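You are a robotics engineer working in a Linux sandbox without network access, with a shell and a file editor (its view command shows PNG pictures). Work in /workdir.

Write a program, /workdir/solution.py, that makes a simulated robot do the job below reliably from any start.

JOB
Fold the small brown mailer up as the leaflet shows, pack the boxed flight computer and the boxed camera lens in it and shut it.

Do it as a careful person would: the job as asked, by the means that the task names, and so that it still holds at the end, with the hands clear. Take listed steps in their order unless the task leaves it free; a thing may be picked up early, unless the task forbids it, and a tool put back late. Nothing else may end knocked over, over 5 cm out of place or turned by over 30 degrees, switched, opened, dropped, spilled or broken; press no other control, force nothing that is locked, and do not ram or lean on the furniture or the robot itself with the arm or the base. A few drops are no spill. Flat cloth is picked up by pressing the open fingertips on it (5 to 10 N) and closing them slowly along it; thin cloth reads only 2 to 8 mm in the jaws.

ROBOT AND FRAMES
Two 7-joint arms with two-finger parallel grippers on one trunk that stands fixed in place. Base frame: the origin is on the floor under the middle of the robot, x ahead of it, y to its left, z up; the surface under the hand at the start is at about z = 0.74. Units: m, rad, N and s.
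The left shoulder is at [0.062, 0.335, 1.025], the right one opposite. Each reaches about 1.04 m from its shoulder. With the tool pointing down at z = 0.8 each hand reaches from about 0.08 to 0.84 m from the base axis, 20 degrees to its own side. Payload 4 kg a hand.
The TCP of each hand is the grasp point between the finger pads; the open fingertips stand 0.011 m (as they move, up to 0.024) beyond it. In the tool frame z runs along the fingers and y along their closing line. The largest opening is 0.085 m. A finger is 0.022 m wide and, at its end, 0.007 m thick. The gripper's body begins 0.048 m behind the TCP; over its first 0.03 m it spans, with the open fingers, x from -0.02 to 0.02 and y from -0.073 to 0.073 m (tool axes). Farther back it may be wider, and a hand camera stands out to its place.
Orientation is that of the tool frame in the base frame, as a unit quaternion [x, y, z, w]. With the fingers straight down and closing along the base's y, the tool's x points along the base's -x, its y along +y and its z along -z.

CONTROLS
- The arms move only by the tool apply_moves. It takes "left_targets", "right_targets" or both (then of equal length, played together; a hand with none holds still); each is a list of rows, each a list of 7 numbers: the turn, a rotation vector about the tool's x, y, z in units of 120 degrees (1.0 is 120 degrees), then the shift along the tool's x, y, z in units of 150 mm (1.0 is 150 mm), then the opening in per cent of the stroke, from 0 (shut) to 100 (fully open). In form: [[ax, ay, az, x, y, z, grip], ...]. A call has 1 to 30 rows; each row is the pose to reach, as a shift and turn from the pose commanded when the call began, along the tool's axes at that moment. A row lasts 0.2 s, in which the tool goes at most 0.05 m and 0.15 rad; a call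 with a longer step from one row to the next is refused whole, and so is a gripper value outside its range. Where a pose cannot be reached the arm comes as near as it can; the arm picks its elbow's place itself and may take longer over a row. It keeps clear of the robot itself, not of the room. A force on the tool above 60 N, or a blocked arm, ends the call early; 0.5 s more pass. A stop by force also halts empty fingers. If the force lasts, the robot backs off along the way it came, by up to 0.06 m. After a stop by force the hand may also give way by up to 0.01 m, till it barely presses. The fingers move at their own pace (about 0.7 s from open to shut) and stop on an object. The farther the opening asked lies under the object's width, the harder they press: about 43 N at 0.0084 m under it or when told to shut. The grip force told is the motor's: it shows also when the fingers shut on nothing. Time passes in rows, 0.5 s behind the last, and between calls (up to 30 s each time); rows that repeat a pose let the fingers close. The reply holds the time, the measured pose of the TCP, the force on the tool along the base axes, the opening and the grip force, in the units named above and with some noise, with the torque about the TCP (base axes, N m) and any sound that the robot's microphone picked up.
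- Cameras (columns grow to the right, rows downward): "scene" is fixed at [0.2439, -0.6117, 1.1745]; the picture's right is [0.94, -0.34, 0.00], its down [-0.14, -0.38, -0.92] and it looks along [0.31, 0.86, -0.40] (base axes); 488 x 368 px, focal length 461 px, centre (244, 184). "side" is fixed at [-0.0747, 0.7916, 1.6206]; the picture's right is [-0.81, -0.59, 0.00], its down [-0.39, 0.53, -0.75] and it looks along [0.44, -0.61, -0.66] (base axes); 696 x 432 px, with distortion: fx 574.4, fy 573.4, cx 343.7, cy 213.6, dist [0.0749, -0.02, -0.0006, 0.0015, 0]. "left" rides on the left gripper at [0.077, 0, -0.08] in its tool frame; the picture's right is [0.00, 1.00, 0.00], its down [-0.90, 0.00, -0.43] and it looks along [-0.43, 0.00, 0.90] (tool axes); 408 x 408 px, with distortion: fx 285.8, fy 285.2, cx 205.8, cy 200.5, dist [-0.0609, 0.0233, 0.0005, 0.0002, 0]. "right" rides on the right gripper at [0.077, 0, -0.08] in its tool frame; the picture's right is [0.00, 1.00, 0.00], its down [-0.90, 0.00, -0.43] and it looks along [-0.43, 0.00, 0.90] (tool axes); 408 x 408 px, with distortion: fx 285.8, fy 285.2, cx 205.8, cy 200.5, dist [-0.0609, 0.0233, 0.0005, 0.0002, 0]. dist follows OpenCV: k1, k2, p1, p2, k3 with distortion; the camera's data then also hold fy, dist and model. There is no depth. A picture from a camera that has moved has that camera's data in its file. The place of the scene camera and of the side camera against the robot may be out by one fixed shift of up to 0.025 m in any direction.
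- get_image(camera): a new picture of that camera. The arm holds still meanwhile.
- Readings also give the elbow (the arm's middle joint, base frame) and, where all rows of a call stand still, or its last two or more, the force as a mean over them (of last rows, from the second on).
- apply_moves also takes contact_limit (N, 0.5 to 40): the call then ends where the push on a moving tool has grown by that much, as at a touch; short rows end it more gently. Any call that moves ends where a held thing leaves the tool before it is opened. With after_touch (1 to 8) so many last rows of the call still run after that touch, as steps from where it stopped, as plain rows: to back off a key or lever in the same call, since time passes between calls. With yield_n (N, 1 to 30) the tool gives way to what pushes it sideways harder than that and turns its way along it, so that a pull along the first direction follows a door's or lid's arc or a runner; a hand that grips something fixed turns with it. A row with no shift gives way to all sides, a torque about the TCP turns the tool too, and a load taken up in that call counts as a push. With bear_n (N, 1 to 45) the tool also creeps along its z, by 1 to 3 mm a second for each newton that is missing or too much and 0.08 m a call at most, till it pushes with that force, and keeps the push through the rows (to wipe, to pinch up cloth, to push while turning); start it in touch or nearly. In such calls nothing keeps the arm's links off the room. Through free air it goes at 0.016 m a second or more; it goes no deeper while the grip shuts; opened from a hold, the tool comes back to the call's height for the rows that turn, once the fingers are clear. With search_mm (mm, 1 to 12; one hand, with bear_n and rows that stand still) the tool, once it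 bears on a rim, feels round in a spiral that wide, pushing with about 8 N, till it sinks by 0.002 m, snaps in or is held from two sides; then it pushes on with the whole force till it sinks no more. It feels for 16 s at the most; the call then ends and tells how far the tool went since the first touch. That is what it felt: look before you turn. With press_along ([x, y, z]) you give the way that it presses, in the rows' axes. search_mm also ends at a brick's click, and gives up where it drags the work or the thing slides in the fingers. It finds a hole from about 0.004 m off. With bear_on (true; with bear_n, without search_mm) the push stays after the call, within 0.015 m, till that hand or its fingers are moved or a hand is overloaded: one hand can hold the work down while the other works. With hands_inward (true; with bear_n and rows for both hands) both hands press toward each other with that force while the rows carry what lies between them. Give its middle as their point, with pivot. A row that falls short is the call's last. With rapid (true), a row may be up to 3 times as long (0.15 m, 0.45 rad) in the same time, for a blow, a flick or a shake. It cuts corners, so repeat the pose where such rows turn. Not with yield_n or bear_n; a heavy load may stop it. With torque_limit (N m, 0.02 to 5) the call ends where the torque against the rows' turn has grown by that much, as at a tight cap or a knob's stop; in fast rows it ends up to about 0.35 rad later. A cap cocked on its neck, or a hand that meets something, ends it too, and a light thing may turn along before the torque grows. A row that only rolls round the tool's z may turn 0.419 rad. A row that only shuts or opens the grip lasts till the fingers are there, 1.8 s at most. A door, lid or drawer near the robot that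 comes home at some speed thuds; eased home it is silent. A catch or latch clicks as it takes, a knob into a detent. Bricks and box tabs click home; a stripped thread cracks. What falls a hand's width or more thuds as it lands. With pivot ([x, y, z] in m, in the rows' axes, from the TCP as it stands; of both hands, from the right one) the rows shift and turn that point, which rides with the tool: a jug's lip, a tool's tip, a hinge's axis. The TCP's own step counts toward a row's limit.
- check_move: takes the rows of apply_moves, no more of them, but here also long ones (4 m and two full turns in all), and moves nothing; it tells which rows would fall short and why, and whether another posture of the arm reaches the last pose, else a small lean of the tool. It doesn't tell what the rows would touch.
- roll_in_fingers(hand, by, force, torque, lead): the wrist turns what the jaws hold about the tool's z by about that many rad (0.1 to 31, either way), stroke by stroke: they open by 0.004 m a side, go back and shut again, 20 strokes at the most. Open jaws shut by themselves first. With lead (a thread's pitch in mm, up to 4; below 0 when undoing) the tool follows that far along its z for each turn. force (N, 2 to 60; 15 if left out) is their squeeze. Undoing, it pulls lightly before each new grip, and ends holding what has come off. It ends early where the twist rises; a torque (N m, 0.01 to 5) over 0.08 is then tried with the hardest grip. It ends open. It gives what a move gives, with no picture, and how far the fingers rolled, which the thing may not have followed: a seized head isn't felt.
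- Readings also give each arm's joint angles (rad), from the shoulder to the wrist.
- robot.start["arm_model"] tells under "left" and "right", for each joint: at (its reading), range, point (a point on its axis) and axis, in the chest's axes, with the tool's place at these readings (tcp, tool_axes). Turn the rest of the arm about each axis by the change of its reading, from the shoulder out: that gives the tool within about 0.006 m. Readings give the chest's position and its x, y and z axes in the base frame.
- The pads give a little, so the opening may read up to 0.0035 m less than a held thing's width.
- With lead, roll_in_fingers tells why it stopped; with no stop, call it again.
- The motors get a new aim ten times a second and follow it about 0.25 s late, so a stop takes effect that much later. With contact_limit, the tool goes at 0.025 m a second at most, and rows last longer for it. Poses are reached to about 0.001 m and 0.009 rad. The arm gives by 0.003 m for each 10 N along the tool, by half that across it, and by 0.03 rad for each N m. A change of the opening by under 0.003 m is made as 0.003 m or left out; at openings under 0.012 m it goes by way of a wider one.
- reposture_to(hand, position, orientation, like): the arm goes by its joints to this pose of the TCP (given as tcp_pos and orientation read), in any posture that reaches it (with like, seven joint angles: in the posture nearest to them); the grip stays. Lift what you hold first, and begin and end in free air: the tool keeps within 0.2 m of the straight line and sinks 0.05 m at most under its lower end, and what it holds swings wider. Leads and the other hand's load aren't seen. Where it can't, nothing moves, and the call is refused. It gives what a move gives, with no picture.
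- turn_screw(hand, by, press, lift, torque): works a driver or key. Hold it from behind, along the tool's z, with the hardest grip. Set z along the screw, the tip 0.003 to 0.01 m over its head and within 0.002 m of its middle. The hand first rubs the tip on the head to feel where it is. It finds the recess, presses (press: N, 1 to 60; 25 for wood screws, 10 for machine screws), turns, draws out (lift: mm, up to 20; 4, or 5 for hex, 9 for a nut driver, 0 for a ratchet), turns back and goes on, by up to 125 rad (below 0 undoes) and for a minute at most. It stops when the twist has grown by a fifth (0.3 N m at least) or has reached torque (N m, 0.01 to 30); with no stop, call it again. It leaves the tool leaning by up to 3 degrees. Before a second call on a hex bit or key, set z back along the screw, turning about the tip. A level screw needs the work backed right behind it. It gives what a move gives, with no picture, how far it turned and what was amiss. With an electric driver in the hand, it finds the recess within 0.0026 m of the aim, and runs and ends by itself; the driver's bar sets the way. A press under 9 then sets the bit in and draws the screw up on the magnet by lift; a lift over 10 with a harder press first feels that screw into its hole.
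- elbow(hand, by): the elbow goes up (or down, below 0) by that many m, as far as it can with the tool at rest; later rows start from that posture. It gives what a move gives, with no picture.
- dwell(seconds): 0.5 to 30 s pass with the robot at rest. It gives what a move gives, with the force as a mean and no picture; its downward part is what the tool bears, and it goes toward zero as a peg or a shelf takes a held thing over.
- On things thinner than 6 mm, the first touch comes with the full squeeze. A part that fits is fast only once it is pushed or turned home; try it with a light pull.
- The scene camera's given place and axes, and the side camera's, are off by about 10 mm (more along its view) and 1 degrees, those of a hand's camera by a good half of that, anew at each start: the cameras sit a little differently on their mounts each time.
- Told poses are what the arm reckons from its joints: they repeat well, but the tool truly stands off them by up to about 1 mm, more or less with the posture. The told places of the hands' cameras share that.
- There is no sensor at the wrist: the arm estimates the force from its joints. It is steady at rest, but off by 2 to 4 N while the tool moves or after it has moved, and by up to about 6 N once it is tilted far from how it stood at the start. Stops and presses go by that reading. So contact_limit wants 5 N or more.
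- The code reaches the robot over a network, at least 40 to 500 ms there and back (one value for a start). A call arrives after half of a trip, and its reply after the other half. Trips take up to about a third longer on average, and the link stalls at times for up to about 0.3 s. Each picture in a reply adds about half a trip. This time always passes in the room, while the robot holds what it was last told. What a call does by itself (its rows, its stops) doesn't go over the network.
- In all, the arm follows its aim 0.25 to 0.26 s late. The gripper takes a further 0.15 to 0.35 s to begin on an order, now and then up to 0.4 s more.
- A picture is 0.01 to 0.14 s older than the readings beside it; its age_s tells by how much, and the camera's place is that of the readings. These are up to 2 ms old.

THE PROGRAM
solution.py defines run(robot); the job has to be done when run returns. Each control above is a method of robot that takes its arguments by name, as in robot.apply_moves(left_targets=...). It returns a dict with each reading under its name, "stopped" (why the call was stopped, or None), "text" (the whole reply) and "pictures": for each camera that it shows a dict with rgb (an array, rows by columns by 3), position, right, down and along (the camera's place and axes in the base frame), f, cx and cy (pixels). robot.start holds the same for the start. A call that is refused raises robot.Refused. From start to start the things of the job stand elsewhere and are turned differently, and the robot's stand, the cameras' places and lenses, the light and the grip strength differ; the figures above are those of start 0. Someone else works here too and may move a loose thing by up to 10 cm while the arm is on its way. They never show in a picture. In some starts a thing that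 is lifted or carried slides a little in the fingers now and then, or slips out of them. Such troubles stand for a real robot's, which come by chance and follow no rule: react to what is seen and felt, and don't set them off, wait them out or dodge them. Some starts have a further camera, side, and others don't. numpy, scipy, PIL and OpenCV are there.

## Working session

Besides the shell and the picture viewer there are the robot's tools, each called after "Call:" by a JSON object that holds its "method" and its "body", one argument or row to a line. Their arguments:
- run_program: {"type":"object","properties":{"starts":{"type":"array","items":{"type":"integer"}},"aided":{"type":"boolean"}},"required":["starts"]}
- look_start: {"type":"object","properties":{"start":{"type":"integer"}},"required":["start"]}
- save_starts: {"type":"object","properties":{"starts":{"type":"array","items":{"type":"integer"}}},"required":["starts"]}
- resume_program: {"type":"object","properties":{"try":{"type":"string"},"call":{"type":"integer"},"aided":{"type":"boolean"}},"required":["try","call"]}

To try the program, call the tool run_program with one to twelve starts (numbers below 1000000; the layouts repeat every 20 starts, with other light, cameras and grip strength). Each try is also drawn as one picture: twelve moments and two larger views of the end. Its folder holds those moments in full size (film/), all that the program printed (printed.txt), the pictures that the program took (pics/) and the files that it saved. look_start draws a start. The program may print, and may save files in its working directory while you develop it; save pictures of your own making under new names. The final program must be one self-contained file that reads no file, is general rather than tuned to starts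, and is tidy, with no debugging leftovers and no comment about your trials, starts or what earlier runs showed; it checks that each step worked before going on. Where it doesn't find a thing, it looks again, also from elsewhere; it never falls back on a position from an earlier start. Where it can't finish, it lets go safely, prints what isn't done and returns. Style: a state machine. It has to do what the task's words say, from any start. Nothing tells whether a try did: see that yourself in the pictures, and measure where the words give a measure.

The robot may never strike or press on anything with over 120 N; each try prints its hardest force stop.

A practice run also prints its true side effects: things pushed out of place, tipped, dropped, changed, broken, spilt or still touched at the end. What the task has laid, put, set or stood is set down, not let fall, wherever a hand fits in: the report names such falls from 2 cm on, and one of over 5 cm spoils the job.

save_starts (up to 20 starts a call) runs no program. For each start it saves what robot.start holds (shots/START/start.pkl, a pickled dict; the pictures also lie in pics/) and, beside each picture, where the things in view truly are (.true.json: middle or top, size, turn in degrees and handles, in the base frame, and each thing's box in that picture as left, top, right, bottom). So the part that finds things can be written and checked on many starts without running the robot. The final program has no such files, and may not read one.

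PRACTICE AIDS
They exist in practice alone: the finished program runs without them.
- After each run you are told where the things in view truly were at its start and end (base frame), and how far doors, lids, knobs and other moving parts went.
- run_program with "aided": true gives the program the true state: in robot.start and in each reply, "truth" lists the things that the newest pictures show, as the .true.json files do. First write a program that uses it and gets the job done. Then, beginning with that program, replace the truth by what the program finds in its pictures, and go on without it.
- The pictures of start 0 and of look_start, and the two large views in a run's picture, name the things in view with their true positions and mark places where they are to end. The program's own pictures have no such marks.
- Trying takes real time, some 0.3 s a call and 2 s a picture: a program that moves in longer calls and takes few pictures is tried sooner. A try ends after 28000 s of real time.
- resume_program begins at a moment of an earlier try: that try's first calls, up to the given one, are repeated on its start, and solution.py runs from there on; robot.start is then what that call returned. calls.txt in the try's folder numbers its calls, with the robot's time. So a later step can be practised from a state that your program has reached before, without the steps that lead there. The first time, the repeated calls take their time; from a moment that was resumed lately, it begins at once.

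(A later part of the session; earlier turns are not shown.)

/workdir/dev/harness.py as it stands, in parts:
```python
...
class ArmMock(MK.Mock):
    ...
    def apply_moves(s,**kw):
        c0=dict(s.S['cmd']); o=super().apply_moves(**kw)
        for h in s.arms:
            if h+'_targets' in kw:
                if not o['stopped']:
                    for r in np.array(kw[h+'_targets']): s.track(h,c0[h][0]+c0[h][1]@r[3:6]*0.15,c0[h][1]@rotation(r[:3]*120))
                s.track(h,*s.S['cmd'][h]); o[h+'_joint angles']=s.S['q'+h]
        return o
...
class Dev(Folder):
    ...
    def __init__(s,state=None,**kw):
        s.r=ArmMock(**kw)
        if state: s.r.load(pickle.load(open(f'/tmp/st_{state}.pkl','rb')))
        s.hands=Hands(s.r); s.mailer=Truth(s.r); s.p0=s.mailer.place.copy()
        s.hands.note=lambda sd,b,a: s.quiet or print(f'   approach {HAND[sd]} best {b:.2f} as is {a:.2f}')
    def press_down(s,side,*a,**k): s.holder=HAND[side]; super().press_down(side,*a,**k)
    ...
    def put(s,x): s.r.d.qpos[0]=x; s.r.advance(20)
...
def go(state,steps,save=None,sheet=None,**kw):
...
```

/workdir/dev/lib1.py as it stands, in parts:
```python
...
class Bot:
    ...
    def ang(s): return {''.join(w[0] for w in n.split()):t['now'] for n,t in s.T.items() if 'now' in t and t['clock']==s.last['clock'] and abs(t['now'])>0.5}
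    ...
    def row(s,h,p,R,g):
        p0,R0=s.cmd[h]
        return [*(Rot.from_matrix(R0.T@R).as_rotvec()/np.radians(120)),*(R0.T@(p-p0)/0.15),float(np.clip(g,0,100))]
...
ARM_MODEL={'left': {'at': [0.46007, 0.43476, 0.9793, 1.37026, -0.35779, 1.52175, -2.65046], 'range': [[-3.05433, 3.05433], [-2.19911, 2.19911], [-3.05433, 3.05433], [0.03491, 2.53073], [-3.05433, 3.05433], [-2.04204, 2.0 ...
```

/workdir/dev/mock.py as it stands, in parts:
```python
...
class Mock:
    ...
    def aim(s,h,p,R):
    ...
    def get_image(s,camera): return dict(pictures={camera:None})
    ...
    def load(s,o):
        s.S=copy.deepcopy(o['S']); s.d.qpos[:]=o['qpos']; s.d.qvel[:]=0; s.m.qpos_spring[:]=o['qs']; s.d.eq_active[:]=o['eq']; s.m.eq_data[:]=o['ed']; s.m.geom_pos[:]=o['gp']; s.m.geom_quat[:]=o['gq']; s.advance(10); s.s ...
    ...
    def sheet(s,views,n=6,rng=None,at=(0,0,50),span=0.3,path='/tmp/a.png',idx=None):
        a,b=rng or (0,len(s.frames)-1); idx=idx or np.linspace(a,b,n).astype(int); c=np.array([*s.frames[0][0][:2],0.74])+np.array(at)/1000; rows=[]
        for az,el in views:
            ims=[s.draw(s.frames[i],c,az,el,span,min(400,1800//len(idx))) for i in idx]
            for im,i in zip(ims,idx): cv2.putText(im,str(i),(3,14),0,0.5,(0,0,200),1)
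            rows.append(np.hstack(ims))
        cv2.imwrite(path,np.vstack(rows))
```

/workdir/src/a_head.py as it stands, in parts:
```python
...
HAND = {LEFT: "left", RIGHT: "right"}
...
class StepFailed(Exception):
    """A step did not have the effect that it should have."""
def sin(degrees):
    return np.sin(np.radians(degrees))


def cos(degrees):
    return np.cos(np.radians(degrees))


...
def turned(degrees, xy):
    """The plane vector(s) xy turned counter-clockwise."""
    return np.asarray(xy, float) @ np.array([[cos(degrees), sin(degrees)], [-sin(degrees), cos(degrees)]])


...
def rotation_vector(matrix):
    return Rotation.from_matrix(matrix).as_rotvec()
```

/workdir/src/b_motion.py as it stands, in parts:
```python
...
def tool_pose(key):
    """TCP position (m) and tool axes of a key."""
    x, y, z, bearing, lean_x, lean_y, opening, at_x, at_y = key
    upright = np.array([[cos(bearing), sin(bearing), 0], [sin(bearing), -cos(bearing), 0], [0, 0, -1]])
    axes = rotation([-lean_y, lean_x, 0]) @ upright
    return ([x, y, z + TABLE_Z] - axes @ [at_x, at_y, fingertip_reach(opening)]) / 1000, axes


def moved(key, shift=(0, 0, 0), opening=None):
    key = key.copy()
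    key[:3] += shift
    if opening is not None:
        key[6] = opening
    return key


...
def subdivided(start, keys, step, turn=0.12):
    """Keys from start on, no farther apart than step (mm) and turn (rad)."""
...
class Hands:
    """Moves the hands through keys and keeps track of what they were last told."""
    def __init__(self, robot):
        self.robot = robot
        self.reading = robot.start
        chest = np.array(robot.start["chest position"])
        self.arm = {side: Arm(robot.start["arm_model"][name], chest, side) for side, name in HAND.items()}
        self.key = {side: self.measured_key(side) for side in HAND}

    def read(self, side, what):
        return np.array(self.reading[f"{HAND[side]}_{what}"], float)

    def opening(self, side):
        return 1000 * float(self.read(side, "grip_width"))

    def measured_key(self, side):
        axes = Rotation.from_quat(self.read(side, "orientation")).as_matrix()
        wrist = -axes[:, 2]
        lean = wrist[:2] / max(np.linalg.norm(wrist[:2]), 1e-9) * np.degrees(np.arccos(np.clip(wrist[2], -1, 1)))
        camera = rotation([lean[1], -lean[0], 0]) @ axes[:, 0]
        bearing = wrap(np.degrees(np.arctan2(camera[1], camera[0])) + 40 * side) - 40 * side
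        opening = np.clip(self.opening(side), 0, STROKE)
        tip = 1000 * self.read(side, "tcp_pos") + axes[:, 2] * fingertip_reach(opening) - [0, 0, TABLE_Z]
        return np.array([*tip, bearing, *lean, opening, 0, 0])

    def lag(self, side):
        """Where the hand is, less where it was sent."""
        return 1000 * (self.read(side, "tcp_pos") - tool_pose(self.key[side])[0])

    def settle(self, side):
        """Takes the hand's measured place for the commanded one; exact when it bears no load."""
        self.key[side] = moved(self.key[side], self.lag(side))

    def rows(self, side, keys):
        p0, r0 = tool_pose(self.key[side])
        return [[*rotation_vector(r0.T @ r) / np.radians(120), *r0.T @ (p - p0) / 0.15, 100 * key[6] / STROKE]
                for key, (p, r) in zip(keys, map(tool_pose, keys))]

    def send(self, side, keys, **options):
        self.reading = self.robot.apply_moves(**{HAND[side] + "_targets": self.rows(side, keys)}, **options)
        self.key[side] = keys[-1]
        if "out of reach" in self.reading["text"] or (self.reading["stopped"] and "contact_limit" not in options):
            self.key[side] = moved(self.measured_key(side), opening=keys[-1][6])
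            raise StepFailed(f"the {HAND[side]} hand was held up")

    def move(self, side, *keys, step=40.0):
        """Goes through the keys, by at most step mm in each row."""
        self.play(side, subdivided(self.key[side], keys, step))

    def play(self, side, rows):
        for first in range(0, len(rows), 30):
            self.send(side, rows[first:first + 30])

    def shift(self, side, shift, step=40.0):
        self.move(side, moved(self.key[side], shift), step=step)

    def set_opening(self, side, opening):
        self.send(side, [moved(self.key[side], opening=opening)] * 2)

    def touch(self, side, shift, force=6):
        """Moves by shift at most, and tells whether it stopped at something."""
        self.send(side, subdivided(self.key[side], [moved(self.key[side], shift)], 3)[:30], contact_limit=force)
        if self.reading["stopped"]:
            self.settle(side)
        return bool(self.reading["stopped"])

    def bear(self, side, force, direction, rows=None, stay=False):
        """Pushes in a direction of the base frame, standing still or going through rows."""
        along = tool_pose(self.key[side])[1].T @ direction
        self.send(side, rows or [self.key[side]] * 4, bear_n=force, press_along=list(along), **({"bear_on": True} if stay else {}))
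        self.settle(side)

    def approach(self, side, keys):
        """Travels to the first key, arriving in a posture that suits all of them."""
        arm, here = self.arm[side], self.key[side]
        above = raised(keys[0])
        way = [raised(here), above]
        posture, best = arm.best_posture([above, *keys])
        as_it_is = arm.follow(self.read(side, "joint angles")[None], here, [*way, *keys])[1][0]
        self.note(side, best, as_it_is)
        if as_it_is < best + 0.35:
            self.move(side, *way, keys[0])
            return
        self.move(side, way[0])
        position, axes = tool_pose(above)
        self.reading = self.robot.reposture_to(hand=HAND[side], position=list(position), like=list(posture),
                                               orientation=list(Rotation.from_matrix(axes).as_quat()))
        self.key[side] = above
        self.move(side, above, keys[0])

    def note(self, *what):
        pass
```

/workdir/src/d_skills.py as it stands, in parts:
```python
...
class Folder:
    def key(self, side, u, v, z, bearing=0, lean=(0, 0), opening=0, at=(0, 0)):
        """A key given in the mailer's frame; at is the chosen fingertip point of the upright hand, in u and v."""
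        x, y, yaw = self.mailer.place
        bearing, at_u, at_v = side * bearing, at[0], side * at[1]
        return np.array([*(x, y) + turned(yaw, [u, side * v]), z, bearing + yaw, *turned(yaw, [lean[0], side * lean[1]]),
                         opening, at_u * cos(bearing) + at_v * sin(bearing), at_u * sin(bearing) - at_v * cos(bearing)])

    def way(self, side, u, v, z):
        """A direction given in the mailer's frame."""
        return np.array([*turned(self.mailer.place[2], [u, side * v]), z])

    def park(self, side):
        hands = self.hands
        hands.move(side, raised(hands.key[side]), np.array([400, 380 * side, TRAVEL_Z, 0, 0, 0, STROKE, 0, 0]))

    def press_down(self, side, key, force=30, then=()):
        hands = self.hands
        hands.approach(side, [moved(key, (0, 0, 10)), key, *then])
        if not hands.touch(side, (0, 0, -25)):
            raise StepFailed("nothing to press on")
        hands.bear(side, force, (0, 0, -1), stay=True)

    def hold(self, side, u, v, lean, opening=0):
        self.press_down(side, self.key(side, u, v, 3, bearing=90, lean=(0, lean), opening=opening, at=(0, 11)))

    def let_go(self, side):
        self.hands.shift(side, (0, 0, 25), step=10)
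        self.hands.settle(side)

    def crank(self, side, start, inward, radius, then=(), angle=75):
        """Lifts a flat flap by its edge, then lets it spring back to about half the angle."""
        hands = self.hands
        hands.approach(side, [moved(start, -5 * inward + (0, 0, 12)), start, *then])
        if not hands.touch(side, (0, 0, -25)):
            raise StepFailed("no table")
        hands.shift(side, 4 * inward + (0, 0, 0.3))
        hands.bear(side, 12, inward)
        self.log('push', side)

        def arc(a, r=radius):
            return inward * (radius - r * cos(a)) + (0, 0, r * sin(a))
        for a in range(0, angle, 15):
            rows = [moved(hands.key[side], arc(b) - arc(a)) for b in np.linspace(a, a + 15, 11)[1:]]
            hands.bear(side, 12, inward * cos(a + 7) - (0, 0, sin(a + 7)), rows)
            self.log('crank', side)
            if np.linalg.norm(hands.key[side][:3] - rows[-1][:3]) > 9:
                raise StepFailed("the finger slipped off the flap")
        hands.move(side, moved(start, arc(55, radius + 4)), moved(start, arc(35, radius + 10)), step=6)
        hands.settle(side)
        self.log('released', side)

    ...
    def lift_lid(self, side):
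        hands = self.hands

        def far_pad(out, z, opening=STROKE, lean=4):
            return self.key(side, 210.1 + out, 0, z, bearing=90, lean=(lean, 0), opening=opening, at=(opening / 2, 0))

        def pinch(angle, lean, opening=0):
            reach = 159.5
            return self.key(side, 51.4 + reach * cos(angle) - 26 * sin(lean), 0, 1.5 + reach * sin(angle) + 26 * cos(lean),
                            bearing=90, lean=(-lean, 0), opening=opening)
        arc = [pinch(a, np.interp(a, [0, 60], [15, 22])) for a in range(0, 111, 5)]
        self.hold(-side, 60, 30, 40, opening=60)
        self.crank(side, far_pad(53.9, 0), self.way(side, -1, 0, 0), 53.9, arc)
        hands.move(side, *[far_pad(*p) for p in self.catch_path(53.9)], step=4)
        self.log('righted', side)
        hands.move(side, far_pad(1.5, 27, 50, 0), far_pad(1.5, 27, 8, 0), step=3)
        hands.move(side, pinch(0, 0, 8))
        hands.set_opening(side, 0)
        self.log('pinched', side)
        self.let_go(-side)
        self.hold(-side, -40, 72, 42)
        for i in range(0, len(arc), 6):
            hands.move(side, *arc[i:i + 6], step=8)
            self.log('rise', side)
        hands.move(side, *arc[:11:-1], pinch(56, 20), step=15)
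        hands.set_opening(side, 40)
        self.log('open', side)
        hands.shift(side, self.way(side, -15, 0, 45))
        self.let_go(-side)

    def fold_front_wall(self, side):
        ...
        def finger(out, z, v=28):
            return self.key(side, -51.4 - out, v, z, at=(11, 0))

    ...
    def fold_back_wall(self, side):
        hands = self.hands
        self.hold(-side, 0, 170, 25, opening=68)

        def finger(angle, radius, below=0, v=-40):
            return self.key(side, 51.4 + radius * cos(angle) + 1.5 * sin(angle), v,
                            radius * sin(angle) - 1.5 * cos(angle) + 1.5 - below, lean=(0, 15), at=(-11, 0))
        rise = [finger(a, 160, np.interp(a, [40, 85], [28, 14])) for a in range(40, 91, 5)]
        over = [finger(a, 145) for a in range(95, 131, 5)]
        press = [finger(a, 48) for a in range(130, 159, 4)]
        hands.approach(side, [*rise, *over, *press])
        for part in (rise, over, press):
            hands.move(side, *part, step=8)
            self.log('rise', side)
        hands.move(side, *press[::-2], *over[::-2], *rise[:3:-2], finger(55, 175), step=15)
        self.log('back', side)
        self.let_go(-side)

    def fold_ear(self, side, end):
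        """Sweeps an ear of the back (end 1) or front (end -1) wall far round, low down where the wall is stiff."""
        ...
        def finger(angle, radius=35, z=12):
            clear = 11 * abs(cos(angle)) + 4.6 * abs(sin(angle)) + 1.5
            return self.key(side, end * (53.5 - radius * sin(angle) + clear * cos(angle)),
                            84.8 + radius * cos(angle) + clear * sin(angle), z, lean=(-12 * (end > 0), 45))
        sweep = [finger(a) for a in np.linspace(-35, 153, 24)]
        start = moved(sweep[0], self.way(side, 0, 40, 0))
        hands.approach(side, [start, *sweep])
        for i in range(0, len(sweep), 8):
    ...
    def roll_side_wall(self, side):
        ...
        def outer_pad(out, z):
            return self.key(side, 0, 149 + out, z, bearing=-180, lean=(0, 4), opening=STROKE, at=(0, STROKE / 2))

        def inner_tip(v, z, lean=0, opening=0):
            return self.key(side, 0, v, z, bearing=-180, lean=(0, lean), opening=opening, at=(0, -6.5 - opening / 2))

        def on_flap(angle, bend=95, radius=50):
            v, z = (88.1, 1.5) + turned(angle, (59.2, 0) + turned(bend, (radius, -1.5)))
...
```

View /tmp/a.png

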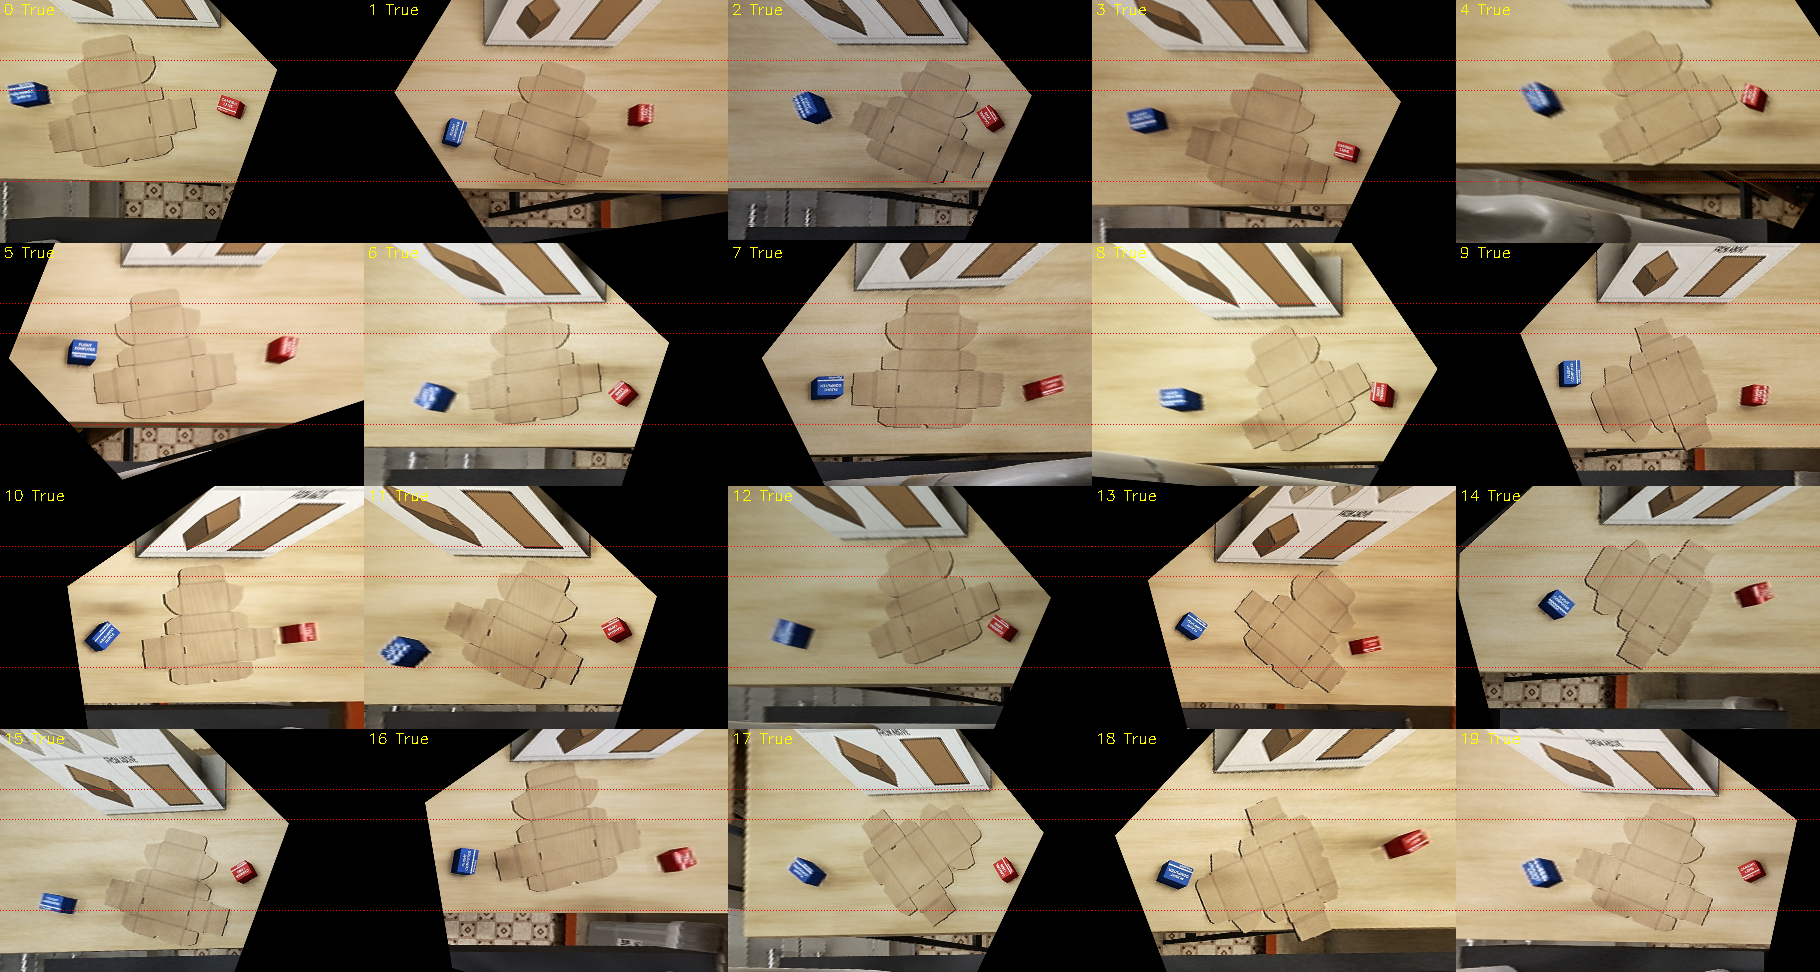

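```bash
cd /workdir; python3 - <<'EOF'
s=open('src/d_skills.py').read()
s=s.replace("self.hold(-side, -40, 72, 42)","self.press_down(-side, self.key(-side, -40, 78, 3, bearing=-180, lean=(18, 42), at=(11, 6.5)))")
s=s.replace("""z, lean=(-12 * (end > 0), 45))
        sweep = [finger(a) for a in np.linspace(-35, 153, 24)]
        start = moved(sweep[0], self.way(side, 0, 40, 0))
""","""z, bearing=-180,
                            lean=(-end * np.interp(angle, [20, 90], [-4, 12]), 45))
        sweep = [finger(a) for a in np.linspace(-30, 153, 24)]
        start = moved(sweep[0], self.way(side, 22 * end, 38, 0))
        sweep[0] = moved(sweep[0], self.way(side, 22 * end, 0, 0))
""")
open('src/d_skills.py','w').write(s)
EOF
cat > /tmp/t.py <<'EOF'
exec(open('/workdir/dev/harness.py').read())
Dev.quiet=True
d=go('lid',[lambda d:(d.park(LEFT),d.park(RIGHT),d.put(0.45)),lambda d:d.fold_back_wall(RIGHT),lambda d:(d.park(LEFT),d.park(RIGHT),d.put(0.49)),lambda d:d.fold_front_wall(RIGHT)],'walls')
Dev.quiet=False
d=go('walls',[lambda d:(d.park(LEFT),d.hold(RIGHT,0,60,40,30)),lambda d:d.fold_ear(LEFT,1),lambda d:d.fold_ear(LEFT,-1)],'ears')
d=go('ears',[lambda d:d.roll_side_wall(LEFT)],'side1')
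d.r.sheet([(180,10),(140,35)],n=7,span=0.35,at=(0,60,60),rng=(130,len(d.r.frames)-1))
EOF
python3 /tmp/t.py
```

```text
   reposture right [ 0.48  0.48 -0.63  1.4   0.28  1.35 -1.13]
FAILED the finger slipped off the flap
[305] end  box [372.3 -83.3 -73.2] tilt0 bw92 l72 t58 lbe-9 rbe-9 
       R.knucklep/t:0.3 R.backp/t:0.4 l/R.backp:0.8 l/R.padp:4.1 lbe/low:32.0 rbe/row:32.0 bw/R.padp:7.4 L.padn/t:5.0 base/t:0.9 bw/llw:10.4 bw/rlw:10.4 R.padp/table:3.5 R.padn/table:3.5
worst {'left': (np.float64(1.86), array([-0.1 ,  0.69, -0.09,  2.46, -1.54,  0.9 , -0.  ])), 'right': (np.float64(0.29), array([ 0.53,  0.91,  0.28,  0.55, -0.46,  1.6 , -0.41]))} time 62
30s real
   approach right best 0.12 as is 0.80
   reposture right [ 0.35  0.31  0.23  1.81 -0.88  1.1  -1.27]
   approach left best 0.24 as is 14.85
   reposture left [ 0.02  0.63  0.21  1.37  2.26 -1.49  0.42]
[77] ear [ 50.9 122.1  12.2] F[ 1.7 -0.2  0.6] w0.0 box [-0.  0.  0.] tilt0 fw75 bw81 l-2 t52 lfe-10 lbe25 rfe-10 rbe-14 rlw-4 
       R.couplern/rlw:1.2 lbe/L.backn:1.8
[87] ear [18.9 91.8 12.1] F[1.2 1.4 0.3] w-0.1 box [-0.  0.  0.] tilt0 fw75 bw79 t52 lfe-10 lbe90 rfe-10 rbe-14 
       R.couplern/rlw:0.5 lbe/L.padn:1.9
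[97] ear [25.5 60.4 12.1] F[-0.6  2.4  0.2] w-0.1 box [-0.  0.  0.] tilt0 fw75 bw71 t52 lfe-10 lbe147 rfe-10 rbe-14 
       lbe/L.padn:2.9
[108] back [ 35.6 133.3  20. ] F[0. 0. 0.] w-0.0 box [-0. -0.  0.] tilt0 fw75 bw74 t52 lfe-10 lbe79 rfe-10 rbe-14 
       lbe/L.padn:1.8
   approach left best 1.26 as is 1.30
[144] ear [-51.1 121.9  12.1] F[-2.3 -0.7  0.2] w0.1 box [ 0. -0. -0.] tilt0 fw87 bw74 t52 lfe22 lbe79 rfe-10 rbe-14 
       L.backn/lfe:0.8 L.padn/lfe:2.0
[154] ear [-18.9  91.8  12. ] F[-1.2  1.4  0.2] w-0.1 box [ 0.1 -0.  -0. ] tilt0 fw82 bw74 t52 lfe90 lbe79 rfe-10 rbe-14 
       L.padn/lfe:2.0
[164] ear [-25.5  60.4  12. ] F[0.7 2.3 0.1] w-0.1 box [ 0.1 -0.  -0. ] tilt0 fw71 bw74 t52 lfe147 lbe79 rfe-10 rbe-14 
       L.padn/lfe:2.7
[175] back [-35.6 133.3  20. ] F[0. 0. 0.] w0.0 box [ 0.1 -0.  -0. ] tilt0 fw75 bw74 t52 lfe79 lbe79 rfe-10 rbe-14 
       L.padn/lfe:1.8
[175] end  box [ 0.1 -0.  -0. ] tilt0 fw75 bw74 t52 lfe79 lbe79 rfe-10 rbe-14 
       
worst {'left': (np.float64(1.3), array([-0.07,  0.86,  0.  ,  2.4 ,  1.46, -0.8 ,  1.83])), 'right': (np.float64(0.2), array([ 0.32,  0.92, -0.58,  0.61,  0.25,  1.53, -0.65]))} time 35
11s real
   approach left best 0.28 as is 3.97
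   reposture left [-0.46  0.6  -1.27  1.58  0.54  1.34  2.3 ]
[105] released [  0.  209.   39.1] F[0. 0. 0.] w85.0 box [-0.1 -1.2 -0. ] tilt0 fw75 bw74 t52 lfe79 lbe79 liw41 rfe-10 rbe-14 
       base/R.padp:15.1 base/R.padn:15.1 L.padp/table:6.1 L.padp/liw:12.5
[141] caught [ -0.  151.6  48.3] F[0.  2.3 1.6] w-0.1 box [-0.  -1.1 -0. ] tilt0 fw75 bw74 t52 lfe79 lbe79 lwt12 liw81 rfe-10 rbe-14 
       base/R.padp:15.0 base/R.padn:15.0 L.padp/table:6.2 L.backn/liw:1.9 L.padn/liw:2.4
[154] rise [ -0.  114.8  74.6] F[0.  2.2 1.1] w-0.1 box [-0.  -1.1 -0. ] tilt0 fw75 bw74 t52 lfe79 lbe79 low32 lwt14 liw81 rfe-10 rbe-14 
       base/R.padp:15.0 base/R.padn:15.0 L.padn/liw:2.4
[168] rise [-0.  67.8 78.5] F[-0.   1.2  2. ] w-0.1 box [-0.  -1.1 -0. ] tilt0 fw74 bw73 t52 lfe82 lbe81 low68 lwt14 liw80 rfe-10 rbe-14 
       base/R.padp:15.0 base/R.padn:15.0 L.padn/liw:2.4
[178] rise [-0.  39.9 73. ] F[-0.1  1.4  1.7] w-0.1 box [-0.  -1.1 -0. ] tilt0 fw74 bw72 t52 lfe91 lbe91 low91 lwt12 liw72 rfe-10 rbe-14 
       base/R.padp:15.0 base/R.padn:15.0 lfe/low:0.2 lbe/low:0.2 L.padn/liw:2.2 lfe/lwt:0.5 lbe/lwt:0.5
[192] in [-0.  75.1 70.5] F[-0.1  0.3  1.9] w62.0 box [-0.  -1.1 -0. ] tilt0 fw74 bw73 t52 lfe87 lbe87 low84 lwt14 liw80 rfe-10 rbe-14 
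       base/R.padp:15.0 base/R.padn:15.0 lfe/low:0.2 lbe/low:0.2 L.padn/liw:1.9
[201] in [-0.  73.7 53.5] F[-0.1 -1.   5.2] w60.1 box [-0.  -1.1 -0. ] tilt0 fw74 bw73 t52 lfe87 lbe88 low82 lwt21 liw93 rfe-10 rbe-14 
       base/R.padp:15.0 base/R.padn:15.0 lfe/low:0.2 lbe/low:0.2 L.padn/liw:5.4 lbe/liw:15.4
[207] in [-0.  67.6 42.8] F[-0.   0.3  2.7] w47.0 box [-0.  -1.1 -0. ] tilt0 fw75 bw74 t52 lfe89 lbe89 low88 lwt24 liw99 rfe-10 rbe-14 
       base/R.padp:15.0 base/R.padn:15.0 lfe/liw:9.0 lbe/liw:47.5 L.padn/liw:12.0 lfe/low:0.2 lbe/low:0.2
[215] in [-0.  67.7 26.8] F[-0.  -0.9  2.9] w44.1 box [-0.  -1.1 -0. ] tilt0 fw75 bw75 t52 lfe89 lbe89 low89 lwt30 liw108 rfe-10 rbe-14 
       base/R.padp:15.0 base/R.padn:15.0 lfe/low:0.6 lbe/low:1.0 L.padn/liw:2.7 lfe/liw:2.8 lbe/liw:5.0 L.padp/low:0.9 lfe/lwt:1.2 lbe/lwt:3.0
[221] in [-0.  73.1 22.6] F[-0.2 -6.7  9.1] w32.0 box [-0. -1. -0.] tilt0 fw75 bw75 t52 lfe89 lbe89 low90 lwt30 liw120 rfe-10 rbe-14 
       base/R.padp:15.0 base/R.padn:15.0 lfe/low:4.1 lfe/lwt:53.9 lfe/liw:71.5 lbe/low:4.8 lbe/lwt:68.2 lbe/liw:89.1 L.padp/low:13.3 L.padn/liw:16.7
[227] in [-0.  80.1 21.7] F[ -0.4 -16.2   6. ] w24.0 box [ 0.   1.6 -0. ] tilt0 fw76 bw75 t52 lfe89 lbe89 low90 lwt37 liw122 rfe-10 rbe-14 
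       base/R.padp:15.0 base/R.padn:15.1 lfe/low:12.7 lfe/lwt:199.2 lfe/liw:193.1 lbe/low:13.5 lbe/lwt:254.1 lbe/liw:240.7 L.padp/low:35.9 L.padn/liw:39.9
[235] out [ 0.  84.8 80.1] F[0.  0.3 0.2] w30.0 box [ 0.   2.3 -0. ] tilt0 fw75 bw73 t52 lfe79 lbe79 low52 lwt19 liw70 rfe-10 rbe-14 
       base/R.padp:15.0 base/R.padn:15.1 lfe/low:5.5 lfe/lwt:76.9 lfe/liw:78.0 lbe/low:5.1 lbe/lwt:99.0 lbe/liw:97.1 L.padn/liw:16.9 L.padp/liw:0.3
[235] end  box [ 0.   2.3 -0. ] tilt0 fw75 bw73 t52 lfe79 lbe79 low52 lwt19 liw70 rfe-10 rbe-14 
       
worst {'left': (np.float64(0.32), array([-0.88,  1.12, -1.23,  1.95,  0.76,  0.76,  2.55])), 'right': (np.float64(0.06), array([ 0.11, -0.03,  0.01,  1.87,  0.  ,  1.29, -0.1 ]))} time 47
10s real
```

```bash
cd /workdir; grep '^ARM_MODEL' dev/lib1.py > dev/armmodel.py
cat > dev/real.py <<'EOF'


# ======== dev wrapper (truth)
import pickle
class Truth:
    def __init__(s,robot): s.r=robot; s.T={}; s.n=0
    def take(s,cam='scene'):
        o=s.r.get_image(camera=cam); s.n+=1; now={}
        for t in o.get('truth') or []: now[t['name'].replace('small brown mailer','').strip()]=t
        s.T.update(now); s.now=now
        s.ang={''.join(w[0] for w in n.split()):t['now'] for n,t in now.items() if 'now' in t}
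        return o
    def pose(s):
        t=s.T['']; c=np.array(t['centre'])*1000; yaw=t['yaw']+90
        if 'left outer wall' in s.now and 'right outer wall' in s.now:
            d=np.array(s.T['left outer wall']['pivot'])-s.T['right outer wall']['pivot']; yaw=np.degrees(np.arctan2(-d[0],d[1]))
        return np.array([c[0],c[1],yaw])
    def update(s): s.take(); s.place=s.pose()
class Dev(Folder):
    skip=('push','crank')
    def __init__(s,robot):
        np.set_printoptions(suppress=True,linewidth=200)
        robot.start.setdefault('arm_model',ARM_MODEL); robot.start.setdefault('chest position',[0,0,1.0245])
        s.r=robot; s.hands=Hands(robot); s.mailer=Truth(robot); s.look()
        s.hands.note=lambda sd,b,a: (b>1 or a>b+.35) and print(f'  approach {HAND[sd]} best {b:.2f} as is {a:.2f}')
    def look(s): s.mailer.update()
    def log(s,tag,side=None):
        if tag in s.skip: return
        m=s.mailer; m.take(); t=''
        if side: k=moved(s.hands.key[side],s.hands.lag(side)); x,y,a=m.place; t=f"{np.r_[turned(-a,k[:2]-[x,y]),k[2]].round().astype(int)} F{s.hands.read(side,'force').round().astype(int)} w{s.hands.opening(side):.0f}"
        snd=[l for l in s.hands.reading['text'].split('\n') if 'sound' in l or 'click' in l]
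        print(f"{m.n} {tag}",t,'box',(m.pose()-m.place).round().astype(int),f"tilt{m.T['']['tilt']}" if m.T['']['tilt'] else '',' '.join(f'{k}{v:.0f}' for k,v in m.ang.items() if abs(v)>1.5),*snd)
def run(robot):
    d=Dev(robot)
    try:
        for f in STEPS:
            f(d); d.look()
    except StepFailed as e: print('FAILED',e,d.hands.reading['stopped'])
    d.log('end'); print(d.mailer.place.round(1),'clock',d.hands.reading['clock'])
EOF
cat > mk.sh <<'EOF'
#!/bin/bash
# usage: mk.sh "lambda d:..., lambda d:..."
cd /workdir; cat src/a_head.py src/b_motion.py src/d_skills.py dev/armmodel.py dev/real.py > solution.py; echo "STEPS=[$1]" >> solution.py; python3 -m py_compile solution.py
EOF
chmod +x mk.sh
python3 - <<'EOF'
s=open('src/d_skills.py').read()
s=s.replace('''    def crank(self''','''    def drag(self, side, x):
        """Slides the blank under two fingertips to (x, 0), with the lid pointing away from the robot."""
        hands = self.hands
        start = self.key(side, 0, 0, 3, bearing=side * -0.5 * self.mailer.place[2] + 30, opening=70)
        nearer = moved(start, (min(0, x - start[0]), 0, 0))
        end = start - [start[0] - x, start[1], 0, self.mailer.place[2], 0, 0, 0, 0, 0]
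        hands.approach(side, [moved(start, (0, 0, 10)), nearer, end])
        if not hands.touch(side, (0, 0, -25)):
            raise StepFailed("nothing to press on")
        hands.bear(side, 14, (0, 0, -1))
        rows = subdivided(start, [nearer, end], 12, 0.07)
        for first in range(0, len(rows), 30):
            hands.bear(side, 14, (0, 0, -1), [moved(row, (0, 0, hands.key[side][2] - row[2])) for row in rows[first:first + 30]])
        self.let_go(side)

    def crank(self''')
s=s.replace("radius * sin(angle) - 1.5 * cos(angle) + 1.5 - below, lean=(0, 15)","radius * sin(angle) - 1.5 * cos(angle) + 1.5 - below, lean=(0, 20)")
s=s.replace("np.interp(a, [40, 85], [28, 14])) for a in range(40, 91, 5)]","np.interp(a, [43, 85], [26, 14])) for a in range(43, 91, 5)]")
open('src/d_skills.py','w').write(s)
EOF
./mk.sh "lambda d:d.drag(RIGHT,390),lambda d:d.lift_lid(RIGHT),lambda d:(d.park(LEFT),d.drag(RIGHT,475))"
```

```text
(no output)
```

Call:
{"method": "run_program", "body": {
  "starts": [6],
  "aided": true
}}

```text
start 6: the program ran to its end; ended at 25 s after 9 calls; force stops 0; side effects: none; picture: runs/015_start6/film.png
truly, at the start (base frame, m): small brown mailer middle [0.428, 0.009, 0.741], turned -82.0 degrees; boxed flight computer middle [0.388, 0.304, 0.748], turned -28.0 degrees; small brown mailer inside top [0.432, 0.01, 0.743], turned -82.0 degrees; boxed camera lens middle [0.397, -0.291, 0.748], turned 134.0 degrees; small brown mailer right inner wall middle [0.453, -0.172, 0.741], turned to -0.0 degrees (shut 90.0, open 0.0); small brown mailer right wall top middle [0.448, -0.14, 0.741], turned to -0.0 degrees (shut 90.0, open 0.0); small brown mailer right back ear middle [0.521, -0.086, 0.741], turned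 to 0.0 degrees (shut 90.0, open 0.0); small brown mailer right outer wall middle [0.444, -0.108, 0.741], turned to -0.0 degrees (shut 90.0, open 0.0); small brown mailer right lid wing middle [0.6, -0.067, 0.741], turned to 0.0 degrees (shut 90.0, open 0.0); small brown mailer right front ear middle [0.364, -0.108, 0.741], turned to -0.0 degrees (shut 90.0, open 0.0); small brown mailer back wall middle [0.508, 0.02, 0.741], turned to -0.0 degrees (shut 90.0, open 0.0); small brown mailer left inner wall middle [0.404, 0.191, 0.741], turned to -0.0 degrees (shut 90.0, open 0.0); small brown mailer left wall top middle [0.408, 0.159, 0.741], turned to -0.0 degrees (shut 90.0, open 0.0); small brown mailer lid middle [0.587, 0.031, 0.741], turned to -0.0 degrees (shut 90.0, open 0.0); small brown mailer left outer wall middle [0.412, 0.126, 0.741], turned to -0.0 degrees (shut 90.0, open 0.0); small brown mailer left back ear middle [0.493, 0.127, 0.741], turned to 0.0 degrees (shut 90.0, open 0.0)
truly, at the end (base frame, m): small brown mailer middle [0.402, 0.008, 0.742], turned -81.0 degrees; boxed flight computer middle [0.388, 0.304, 0.748], turned -28.0 degrees; small brown mailer inside top [0.406, 0.008, 0.743], turned -81.0 degrees; boxed camera lens middle [0.397, -0.291, 0.748], turned 134.0 degrees; small brown mailer front wall middle [0.322, -0.005, 0.742], turned to 0.3 degrees (shut 90.0, open 0.0); small brown mailer back wall middle [0.482, 0.02, 0.742], turned to -0.0 degrees (shut 90.0, open 0.0); small brown mailer right outer wall middle [0.419, -0.109, 0.742], turned to 0.0 degrees (shut 90.0, open 0.0); small brown mailer right front ear middle [0.339, -0.111, 0.742], turned to 0.4 degrees (shut 90.0, open 0.0); small brown mailer left outer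 wall middle [0.384, 0.124, 0.742], turned to 0.4 degrees (shut 90.0, open 0.0); small brown mailer left front ear middle [0.307, 0.102, 0.742], turned to 0.0 degrees (shut 90.0, open 0.0); small brown mailer right back ear middle [0.497, -0.087, 0.742], turned to 0.4 degrees (shut 90.0, open 0.0); small brown mailer right wall top middle [0.424, -0.142, 0.742], turned to -0.0 degrees (shut 90.0, open 0.0); small brown mailer left back ear middle [0.464, 0.126, 0.742], turned to 0.4 degrees (shut 90.0, open 0.0); small brown mailer left wall top middle [0.379, 0.157, 0.742], turned to -0.0 degrees (shut 90.0, open 0.0); small brown mailer lid middle [0.56, 0.032, 0.742], turned to 0.0 degrees (shut 90.0, open 0.0); small brown mailer right inner wall middle [0.429, -0.173, 0.742], turned to 0.0 degrees (shut 90.0, open 0.0)
truly, parts that move: small brown mailer right inner wall turns from 90 (shut) to 0 (open) degrees: -0 at the start, -0 to -0 on the way, 0 at the end; small brown mailer right wall top turns from 90 (shut) to 0 (open) degrees: -0 at the start, -0 to -0 on the way, -0 at the end; small brown mailer right back ear turns from 90 (shut) to 0 (open) degrees: 0 at the start, 0 to 0.4 on the way, 0.4 at the end; small brown mailer right outer wall turns from 90 (shut) to 0 (open) degrees: -0 at the start, -0 to -0 on the way, 0 at the end; small brown mailer right lid wing turns from 90 (shut) to 0 (open) degrees: 0 at the start, 0 to 0 on the way, 0 at the end; small brown mailer right front ear turns from 90 (shut) to 0 (open) degrees: -0 at the start, -0 to 0.4 on the way, 0.4 at the end; small brown mailer back wall turns from 90 (shut) to 0 (open) degrees: -0 at the start, -0 to -0 on the way, -0 at the end; small brown mailer left inner wall turns from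 90 (shut) to 0 (open) degrees: -0 at the start, -0 to -0 on the way, -0 at the end
  approach right best 0.06 as is 0.42
FAILED the right hand was held up stopped in row 3 (right hand): the held thing left the tool; the commanded pose is now the measured one
2 end  box [-26  -1   1]  
[428.    9.    7.8] clock 24.2
```

```bash
cd /workdir; cut -c1-420 runs/015_start6/calls.txt; ls runs/015_start6; grep -l "held thing" runs/*/printed.txt
```

```text
1 0.3 s get_image
2 1.7 s apply_moves
3 14.0 s reposture_to
4 16.9 s apply_moves
5 19.1 s apply_moves
6 20.8 s apply_moves
7 22.9 s apply_moves
8 24.2 s apply_moves
9 24.6 s get_image
calls.txt
film
film.png
pics
printed.txt
solution.py
runs/015_start6/printed.txt
```

```bash
cd /workdir; python3 - <<'EOF'
s=open('src/b_motion.py').read()
a=s.index("    def settle(self"); b=s.index("    def move(self")
s=s[:a]+'''    def settle(self, side):
        """Takes the hand's measured place for the commanded one; exact when it bears no load."""
        self.key[side] = moved(self.key[side], self.lag(side))
        self.aim[side] = self.read(side, "tcp_pos"), self.aim[side][1]

    def send(self, side, keys, **options):
        """One call of rows.  It is taken up again where fingertips that only press have lost touch."""
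        for _ in range(12):
            (p0, r0), poses = self.aim[side], [tool_pose(key) for key in keys]
            rows = [[*rotation_vector(r0.T @ r) / np.radians(120), *r0.T @ (p - p0) / 0.15, 100 * key[6] / STROKE]
                    for key, (p, r) in zip(keys, poses)]
            self.reading = self.robot.apply_moves(**{HAND[side] + "_targets": rows}, **options)
            stopped = self.reading["stopped"]
            if not stopped and "out of reach" not in self.reading["text"]:
                self.key[side], self.aim[side] = keys[-1], poses[-1]
                return
            p0, r0 = self.aim[side] = self.pose(side)
            nearest = int(np.argmin([np.linalg.norm(p - p0) + 0.1 * np.linalg.norm(r - r0) for p, r in poses]))
            self.key[side] = keys[nearest]
            self.settle(side)
            if "contact_limit" in options and stopped:
                return
            if "left the tool" not in str(stopped):
                break
            self.note(side, "left the tool", nearest, len(keys))
            keys = keys[nearest:]
        raise StepFailed(f"the {HAND[side]} hand was held up")

'''+s[b:]
s=s.replace('''        self.key = {side: self.measured_key(side) for side in HAND}
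''','''        self.key = {side: self.measured_key(side) for side in HAND}
        self.aim = {side: self.pose(side) for side in HAND}
''')
s=s.replace('''    def measured_key(self, side):
        axes = Rotation.from_quat(self.read(side, "orientation")).as_matrix()
''','''    def pose(self, side):
        return self.read(side, "tcp_pos"), Rotation.from_quat(self.read(side, "orientation")).as_matrix()

    def measured_key(self, side):
        axes = self.pose(side)[1]
''')
s=s.replace('''        if self.reading["stopped"]:
            self.settle(side)
''','')
s=s.replace("        self.key[side] = above\n","        self.key[side], self.aim[side] = above, (position, axes)\n")
s=s.replace("        self.note(side, best, as_it_is)\n","        if best > 1 or as_it_is > best + 0.35: self.note(side, 'approach', round(best, 2), round(as_it_is, 2))\n")
open('src/b_motion.py','w').write(s)
s=open('src/d_skills.py').read()
s=s.replace("hands.bear(side, 14,","hands.bear(side, 22,")
open('src/d_skills.py','w').write(s)
for f,pre in(('dev/real.py','s.hands.note=lambda sd,b,a: (b>1'),('dev/harness.py','s.hands.note=lambda sd,b,a: s.quiet')):
    s=open(f).read(); a=s.index(pre); b=s.index('\n',a)
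    open(f,'w').write(s[:a]+"s.hands.note=lambda sd,*a: print('  ',HAND[sd],*a)"+s[b:])
EOF
./mk.sh "lambda d:d.drag(RIGHT,390),lambda d:d.lift_lid(RIGHT),lambda d:(d.park(LEFT),d.drag(RIGHT,475))"
```

```text
(no output)
```

Call:
{"method": "run_program", "body": {
  "starts": [6],
  "aided": true
}}

```text
start 6: the program crashed; ended at 29 s after 12 calls; force stops 0; side effects: none; picture: runs/016_start6/film.png
truly, at the start (base frame, m): small brown mailer middle [0.428, 0.009, 0.741], turned -82.0 degrees; boxed flight computer middle [0.388, 0.304, 0.748], turned -28.0 degrees; small brown mailer inside top [0.432, 0.01, 0.743], turned -82.0 degrees; boxed camera lens middle [0.397, -0.291, 0.748], turned 134.0 degrees; small brown mailer right inner wall middle [0.453, -0.172, 0.741], turned to -0.0 degrees (shut 90.0, open 0.0); small brown mailer right wall top middle [0.448, -0.14, 0.741], turned to -0.0 degrees (shut 90.0, open 0.0); small brown mailer right back ear middle [0.521, -0.086, 0.741], turned to 0.0 degrees (shut 90.0, open 0.0); small brown mailer right outer wall middle [0.444, -0.108, 0.741], turned to -0.0 degrees (shut 90.0, open 0.0); small brown mailer right lid wing middle [0.6, -0.067, 0.741], turned to 0.0 degrees (shut 90.0, open 0.0); small brown mailer right front ear middle [0.364, -0.108, 0.741], turned to -0.0 degrees (shut 90.0, open 0.0); small brown mailer back wall middle [0.508, 0.02, 0.741], turned to -0.0 degrees (shut 90.0, open 0.0); small brown mailer left inner wall middle [0.404, 0.191, 0.741], turned to -0.0 degrees (shut 90.0, open 0.0); small brown mailer left wall top middle [0.408, 0.159, 0.741], turned to -0.0 degrees (shut 90.0, open 0.0); small brown mailer lid middle [0.587, 0.031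, 0.741], turned to -0.0 degrees (shut 90.0, open 0.0); small brown mailer left outer wall middle [0.412, 0.126, 0.741], turned to -0.0 degrees (shut 90.0, open 0.0); small brown mailer left back ear middle [0.493, 0.127, 0.741], turned to 0.0 degrees (shut 90.0, open 0.0)
truly, at the end (base frame, m): small brown mailer middle [0.402, 0.007, 0.742], turned -82.0 degrees; boxed flight computer middle [0.388, 0.304, 0.748], turned -28.0 degrees; small brown mailer inside top [0.406, 0.008, 0.743], turned -82.0 degrees; boxed camera lens middle [0.397, -0.291, 0.748], turned 134.0 degrees; small brown mailer front wall middle [0.322, -0.004, 0.742], turned to 0.4 degrees (shut 90.0, open 0.0); small brown mailer back wall middle [0.483, 0.018, 0.742], turned to 0.1 degrees (shut 90.0, open 0.0); small brown mailer left outer wall middle [0.386, 0.124, 0.742], turned to 0.4 degrees (shut 90.0, open 0.0); small brown mailer right outer wall middle [0.418, -0.11, 0.742], turned to 0.0 degrees (shut 90.0, open 0.0); small brown mailer left front ear middle [0.309, 0.103, 0.742], turned to 0.3 degrees (shut 90.0, open 0.0); small brown mailer right front ear middle [0.338, -0.11, 0.742], turned to 0.5 degrees (shut 90.0, open 0.0); small brown mailer left back ear middle [0.467, 0.125, 0.742], turned to 0.3 degrees (shut 90.0, open 0.0); small brown mailer right back ear middle [0.496, -0.088, 0.742], turned to 0.5 degrees (shut 90.0, open 0.0); small brown mailer left wall top middle [0.382, 0.157, 0.742], turned to -0.0 degrees (shut 90.0, open 0.0); small brown mailer right wall top middle [0.423, -0.142, 0.742], turned to -0.0 degrees (shut 90.0, open 0.0); small brown mailer lid middle [0.561, 0.029, 0.742], turned to -0.1 degrees (shut 90.0, open 0.0); small brown mailer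 left inner wall middle [0.377, 0.188, 0.742], turned to -0.0 degrees (shut 90.0, open 0.0)
truly, parts that move: small brown mailer right inner wall turns from 90 (shut) to 0 (open) degrees: -0 at the start, -0 to -0 on the way, -0 at the end; small brown mailer right wall top turns from 90 (shut) to 0 (open) degrees: -0 at the start, -0 to -0 on the way, -0 at the end; small brown mailer right back ear turns from 90 (shut) to 0 (open) degrees: 0 at the start, 0 to 0.5 on the way, 0.5 at the end; small brown mailer right outer wall turns from 90 (shut) to 0 (open) degrees: -0 at the start, -0 to 0.1 on the way, 0 at the end; small brown mailer right lid wing turns from 90 (shut) to 0 (open) degrees: 0 at the start, 0 to 0 on the way, 0 at the end; small brown mailer right front ear turns from 90 (shut) to 0 (open) degrees: -0 at the start, -0 to 0.5 on the way, 0.5 at the end; small brown mailer back wall turns from 90 (shut) to 0 (open) degrees: -0 at the start, -0 to 0.1 on the way, 0.1 at the end; small brown mailer left inner wall turns from 90 (shut) to 0 (open) degrees: -0 at the start, -0 to -0 on the way, -0 at the end
   right approach 0.06 0.42
   right left the tool 1 3
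   left approach 0.17 1.21
Traceback (most recent call last):
  File "solution.py", line 487, in run
    f(d); d.look()
    ~^^^
  File "solution.py", line 490, in <lambda>
    STEPS=[lambda d:d.drag(RIGHT,390),lambda d:d.lift_lid(RIGHT),lambda d:(d.park(LEFT),d.drag(RIGHT,475))]
                                               ~~~~~~~~~~^^^^^^^
  File "solution.py", line 344, in lift_lid
    self.hold(-side, 60, 30, 40, opening=60)
    ~~~~~~~~~^^^^^^^^^^^^^^^^^^^^^^^^^^^^^^^
  File "solution.py", line 283, in hold
    self.press_down(side, self.key(side, u, v, 3, bearing=90, lean=(0, lean), opening=opening, at=(0, 11)))
    ~~~~~~~~~~~~~~~^^^^^^^^^^^^^^^^^^^^^^^^^^^^^^^^^^^^^^^^^^^^^^^^^^^^^^^^^^^^^^^^^^^^^^^^^^^^^^^^^^^^^^^^
  File "solution.py", line 277, in press_down
    hands.approach(side, [moved(key, (0, 0, 10)), key, *then])
    ~~~~~~~~~~~~~~^^^^^^^^^^^^^^^^^^^^^^^^^^^^^^^^^^^^^^^^^^^^
  File "solution.py", line 248, in approach
    self.reading = self.robot.reposture_to(hand=HAND[side], position=list(position), like=list(posture),
                   ~~~~~~~~~~~~~~~~~~~~~~~^^^^^^^^^^^^^^^^^^^^^^^^^^^^^^^^^^^^^^^^^^^^^^^^^^^^^^^^^^^^^^
Refused: it found no way there; nothing moved
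```

```bash
cd /workdir; python3 - <<'EOF'
s=open('dev/real.py').read()
s=s.replace("    except StepFailed as e:","    except (StepFailed,robot.Refused) as e:")
s=s.replace("def run(robot):","""def xdrag(d):
    h=d.hands; S=RIGHT
    for op,F in((70,22),(0,22)):
        d.look(); k=d.key(S,0,0,3,bearing=30,opening=op); h.approach(S,[moved(k,(0,0,10))]); h.touch(S,(0,0,-25)); h.bear(S,F,(0,0,-1)); d.log('pressed',S)
        for i in range(5):
            h.bear(S,F,(0,0,-1),[moved(h.key[S],(-2.5*j,0,0)) for j in range(1,5)]); d.log('drag',S); print('   ',h.read(S,'moment').round(2),h.read(S,'grasp_force'),h.reading['text'].split('\\n')[0][:150])
        d.let_go(S); d.log('up',S)
def run(robot):""")
open('dev/real.py','w').write(s)
EOF
./mk.sh "xdrag"; cat runs/016_start6/calls.txt
```

```text
1 0.3 s get_image
2 1.7 s apply_moves
3 14.0 s reposture_to
4 16.9 s apply_moves
5 19.0 s apply_moves
6 21.2 s apply_moves
7 23.9 s apply_moves
8 25.3 s apply_moves
9 26.6 s apply_moves
10 27.1 s get_image
11 28.5 s apply_moves
```

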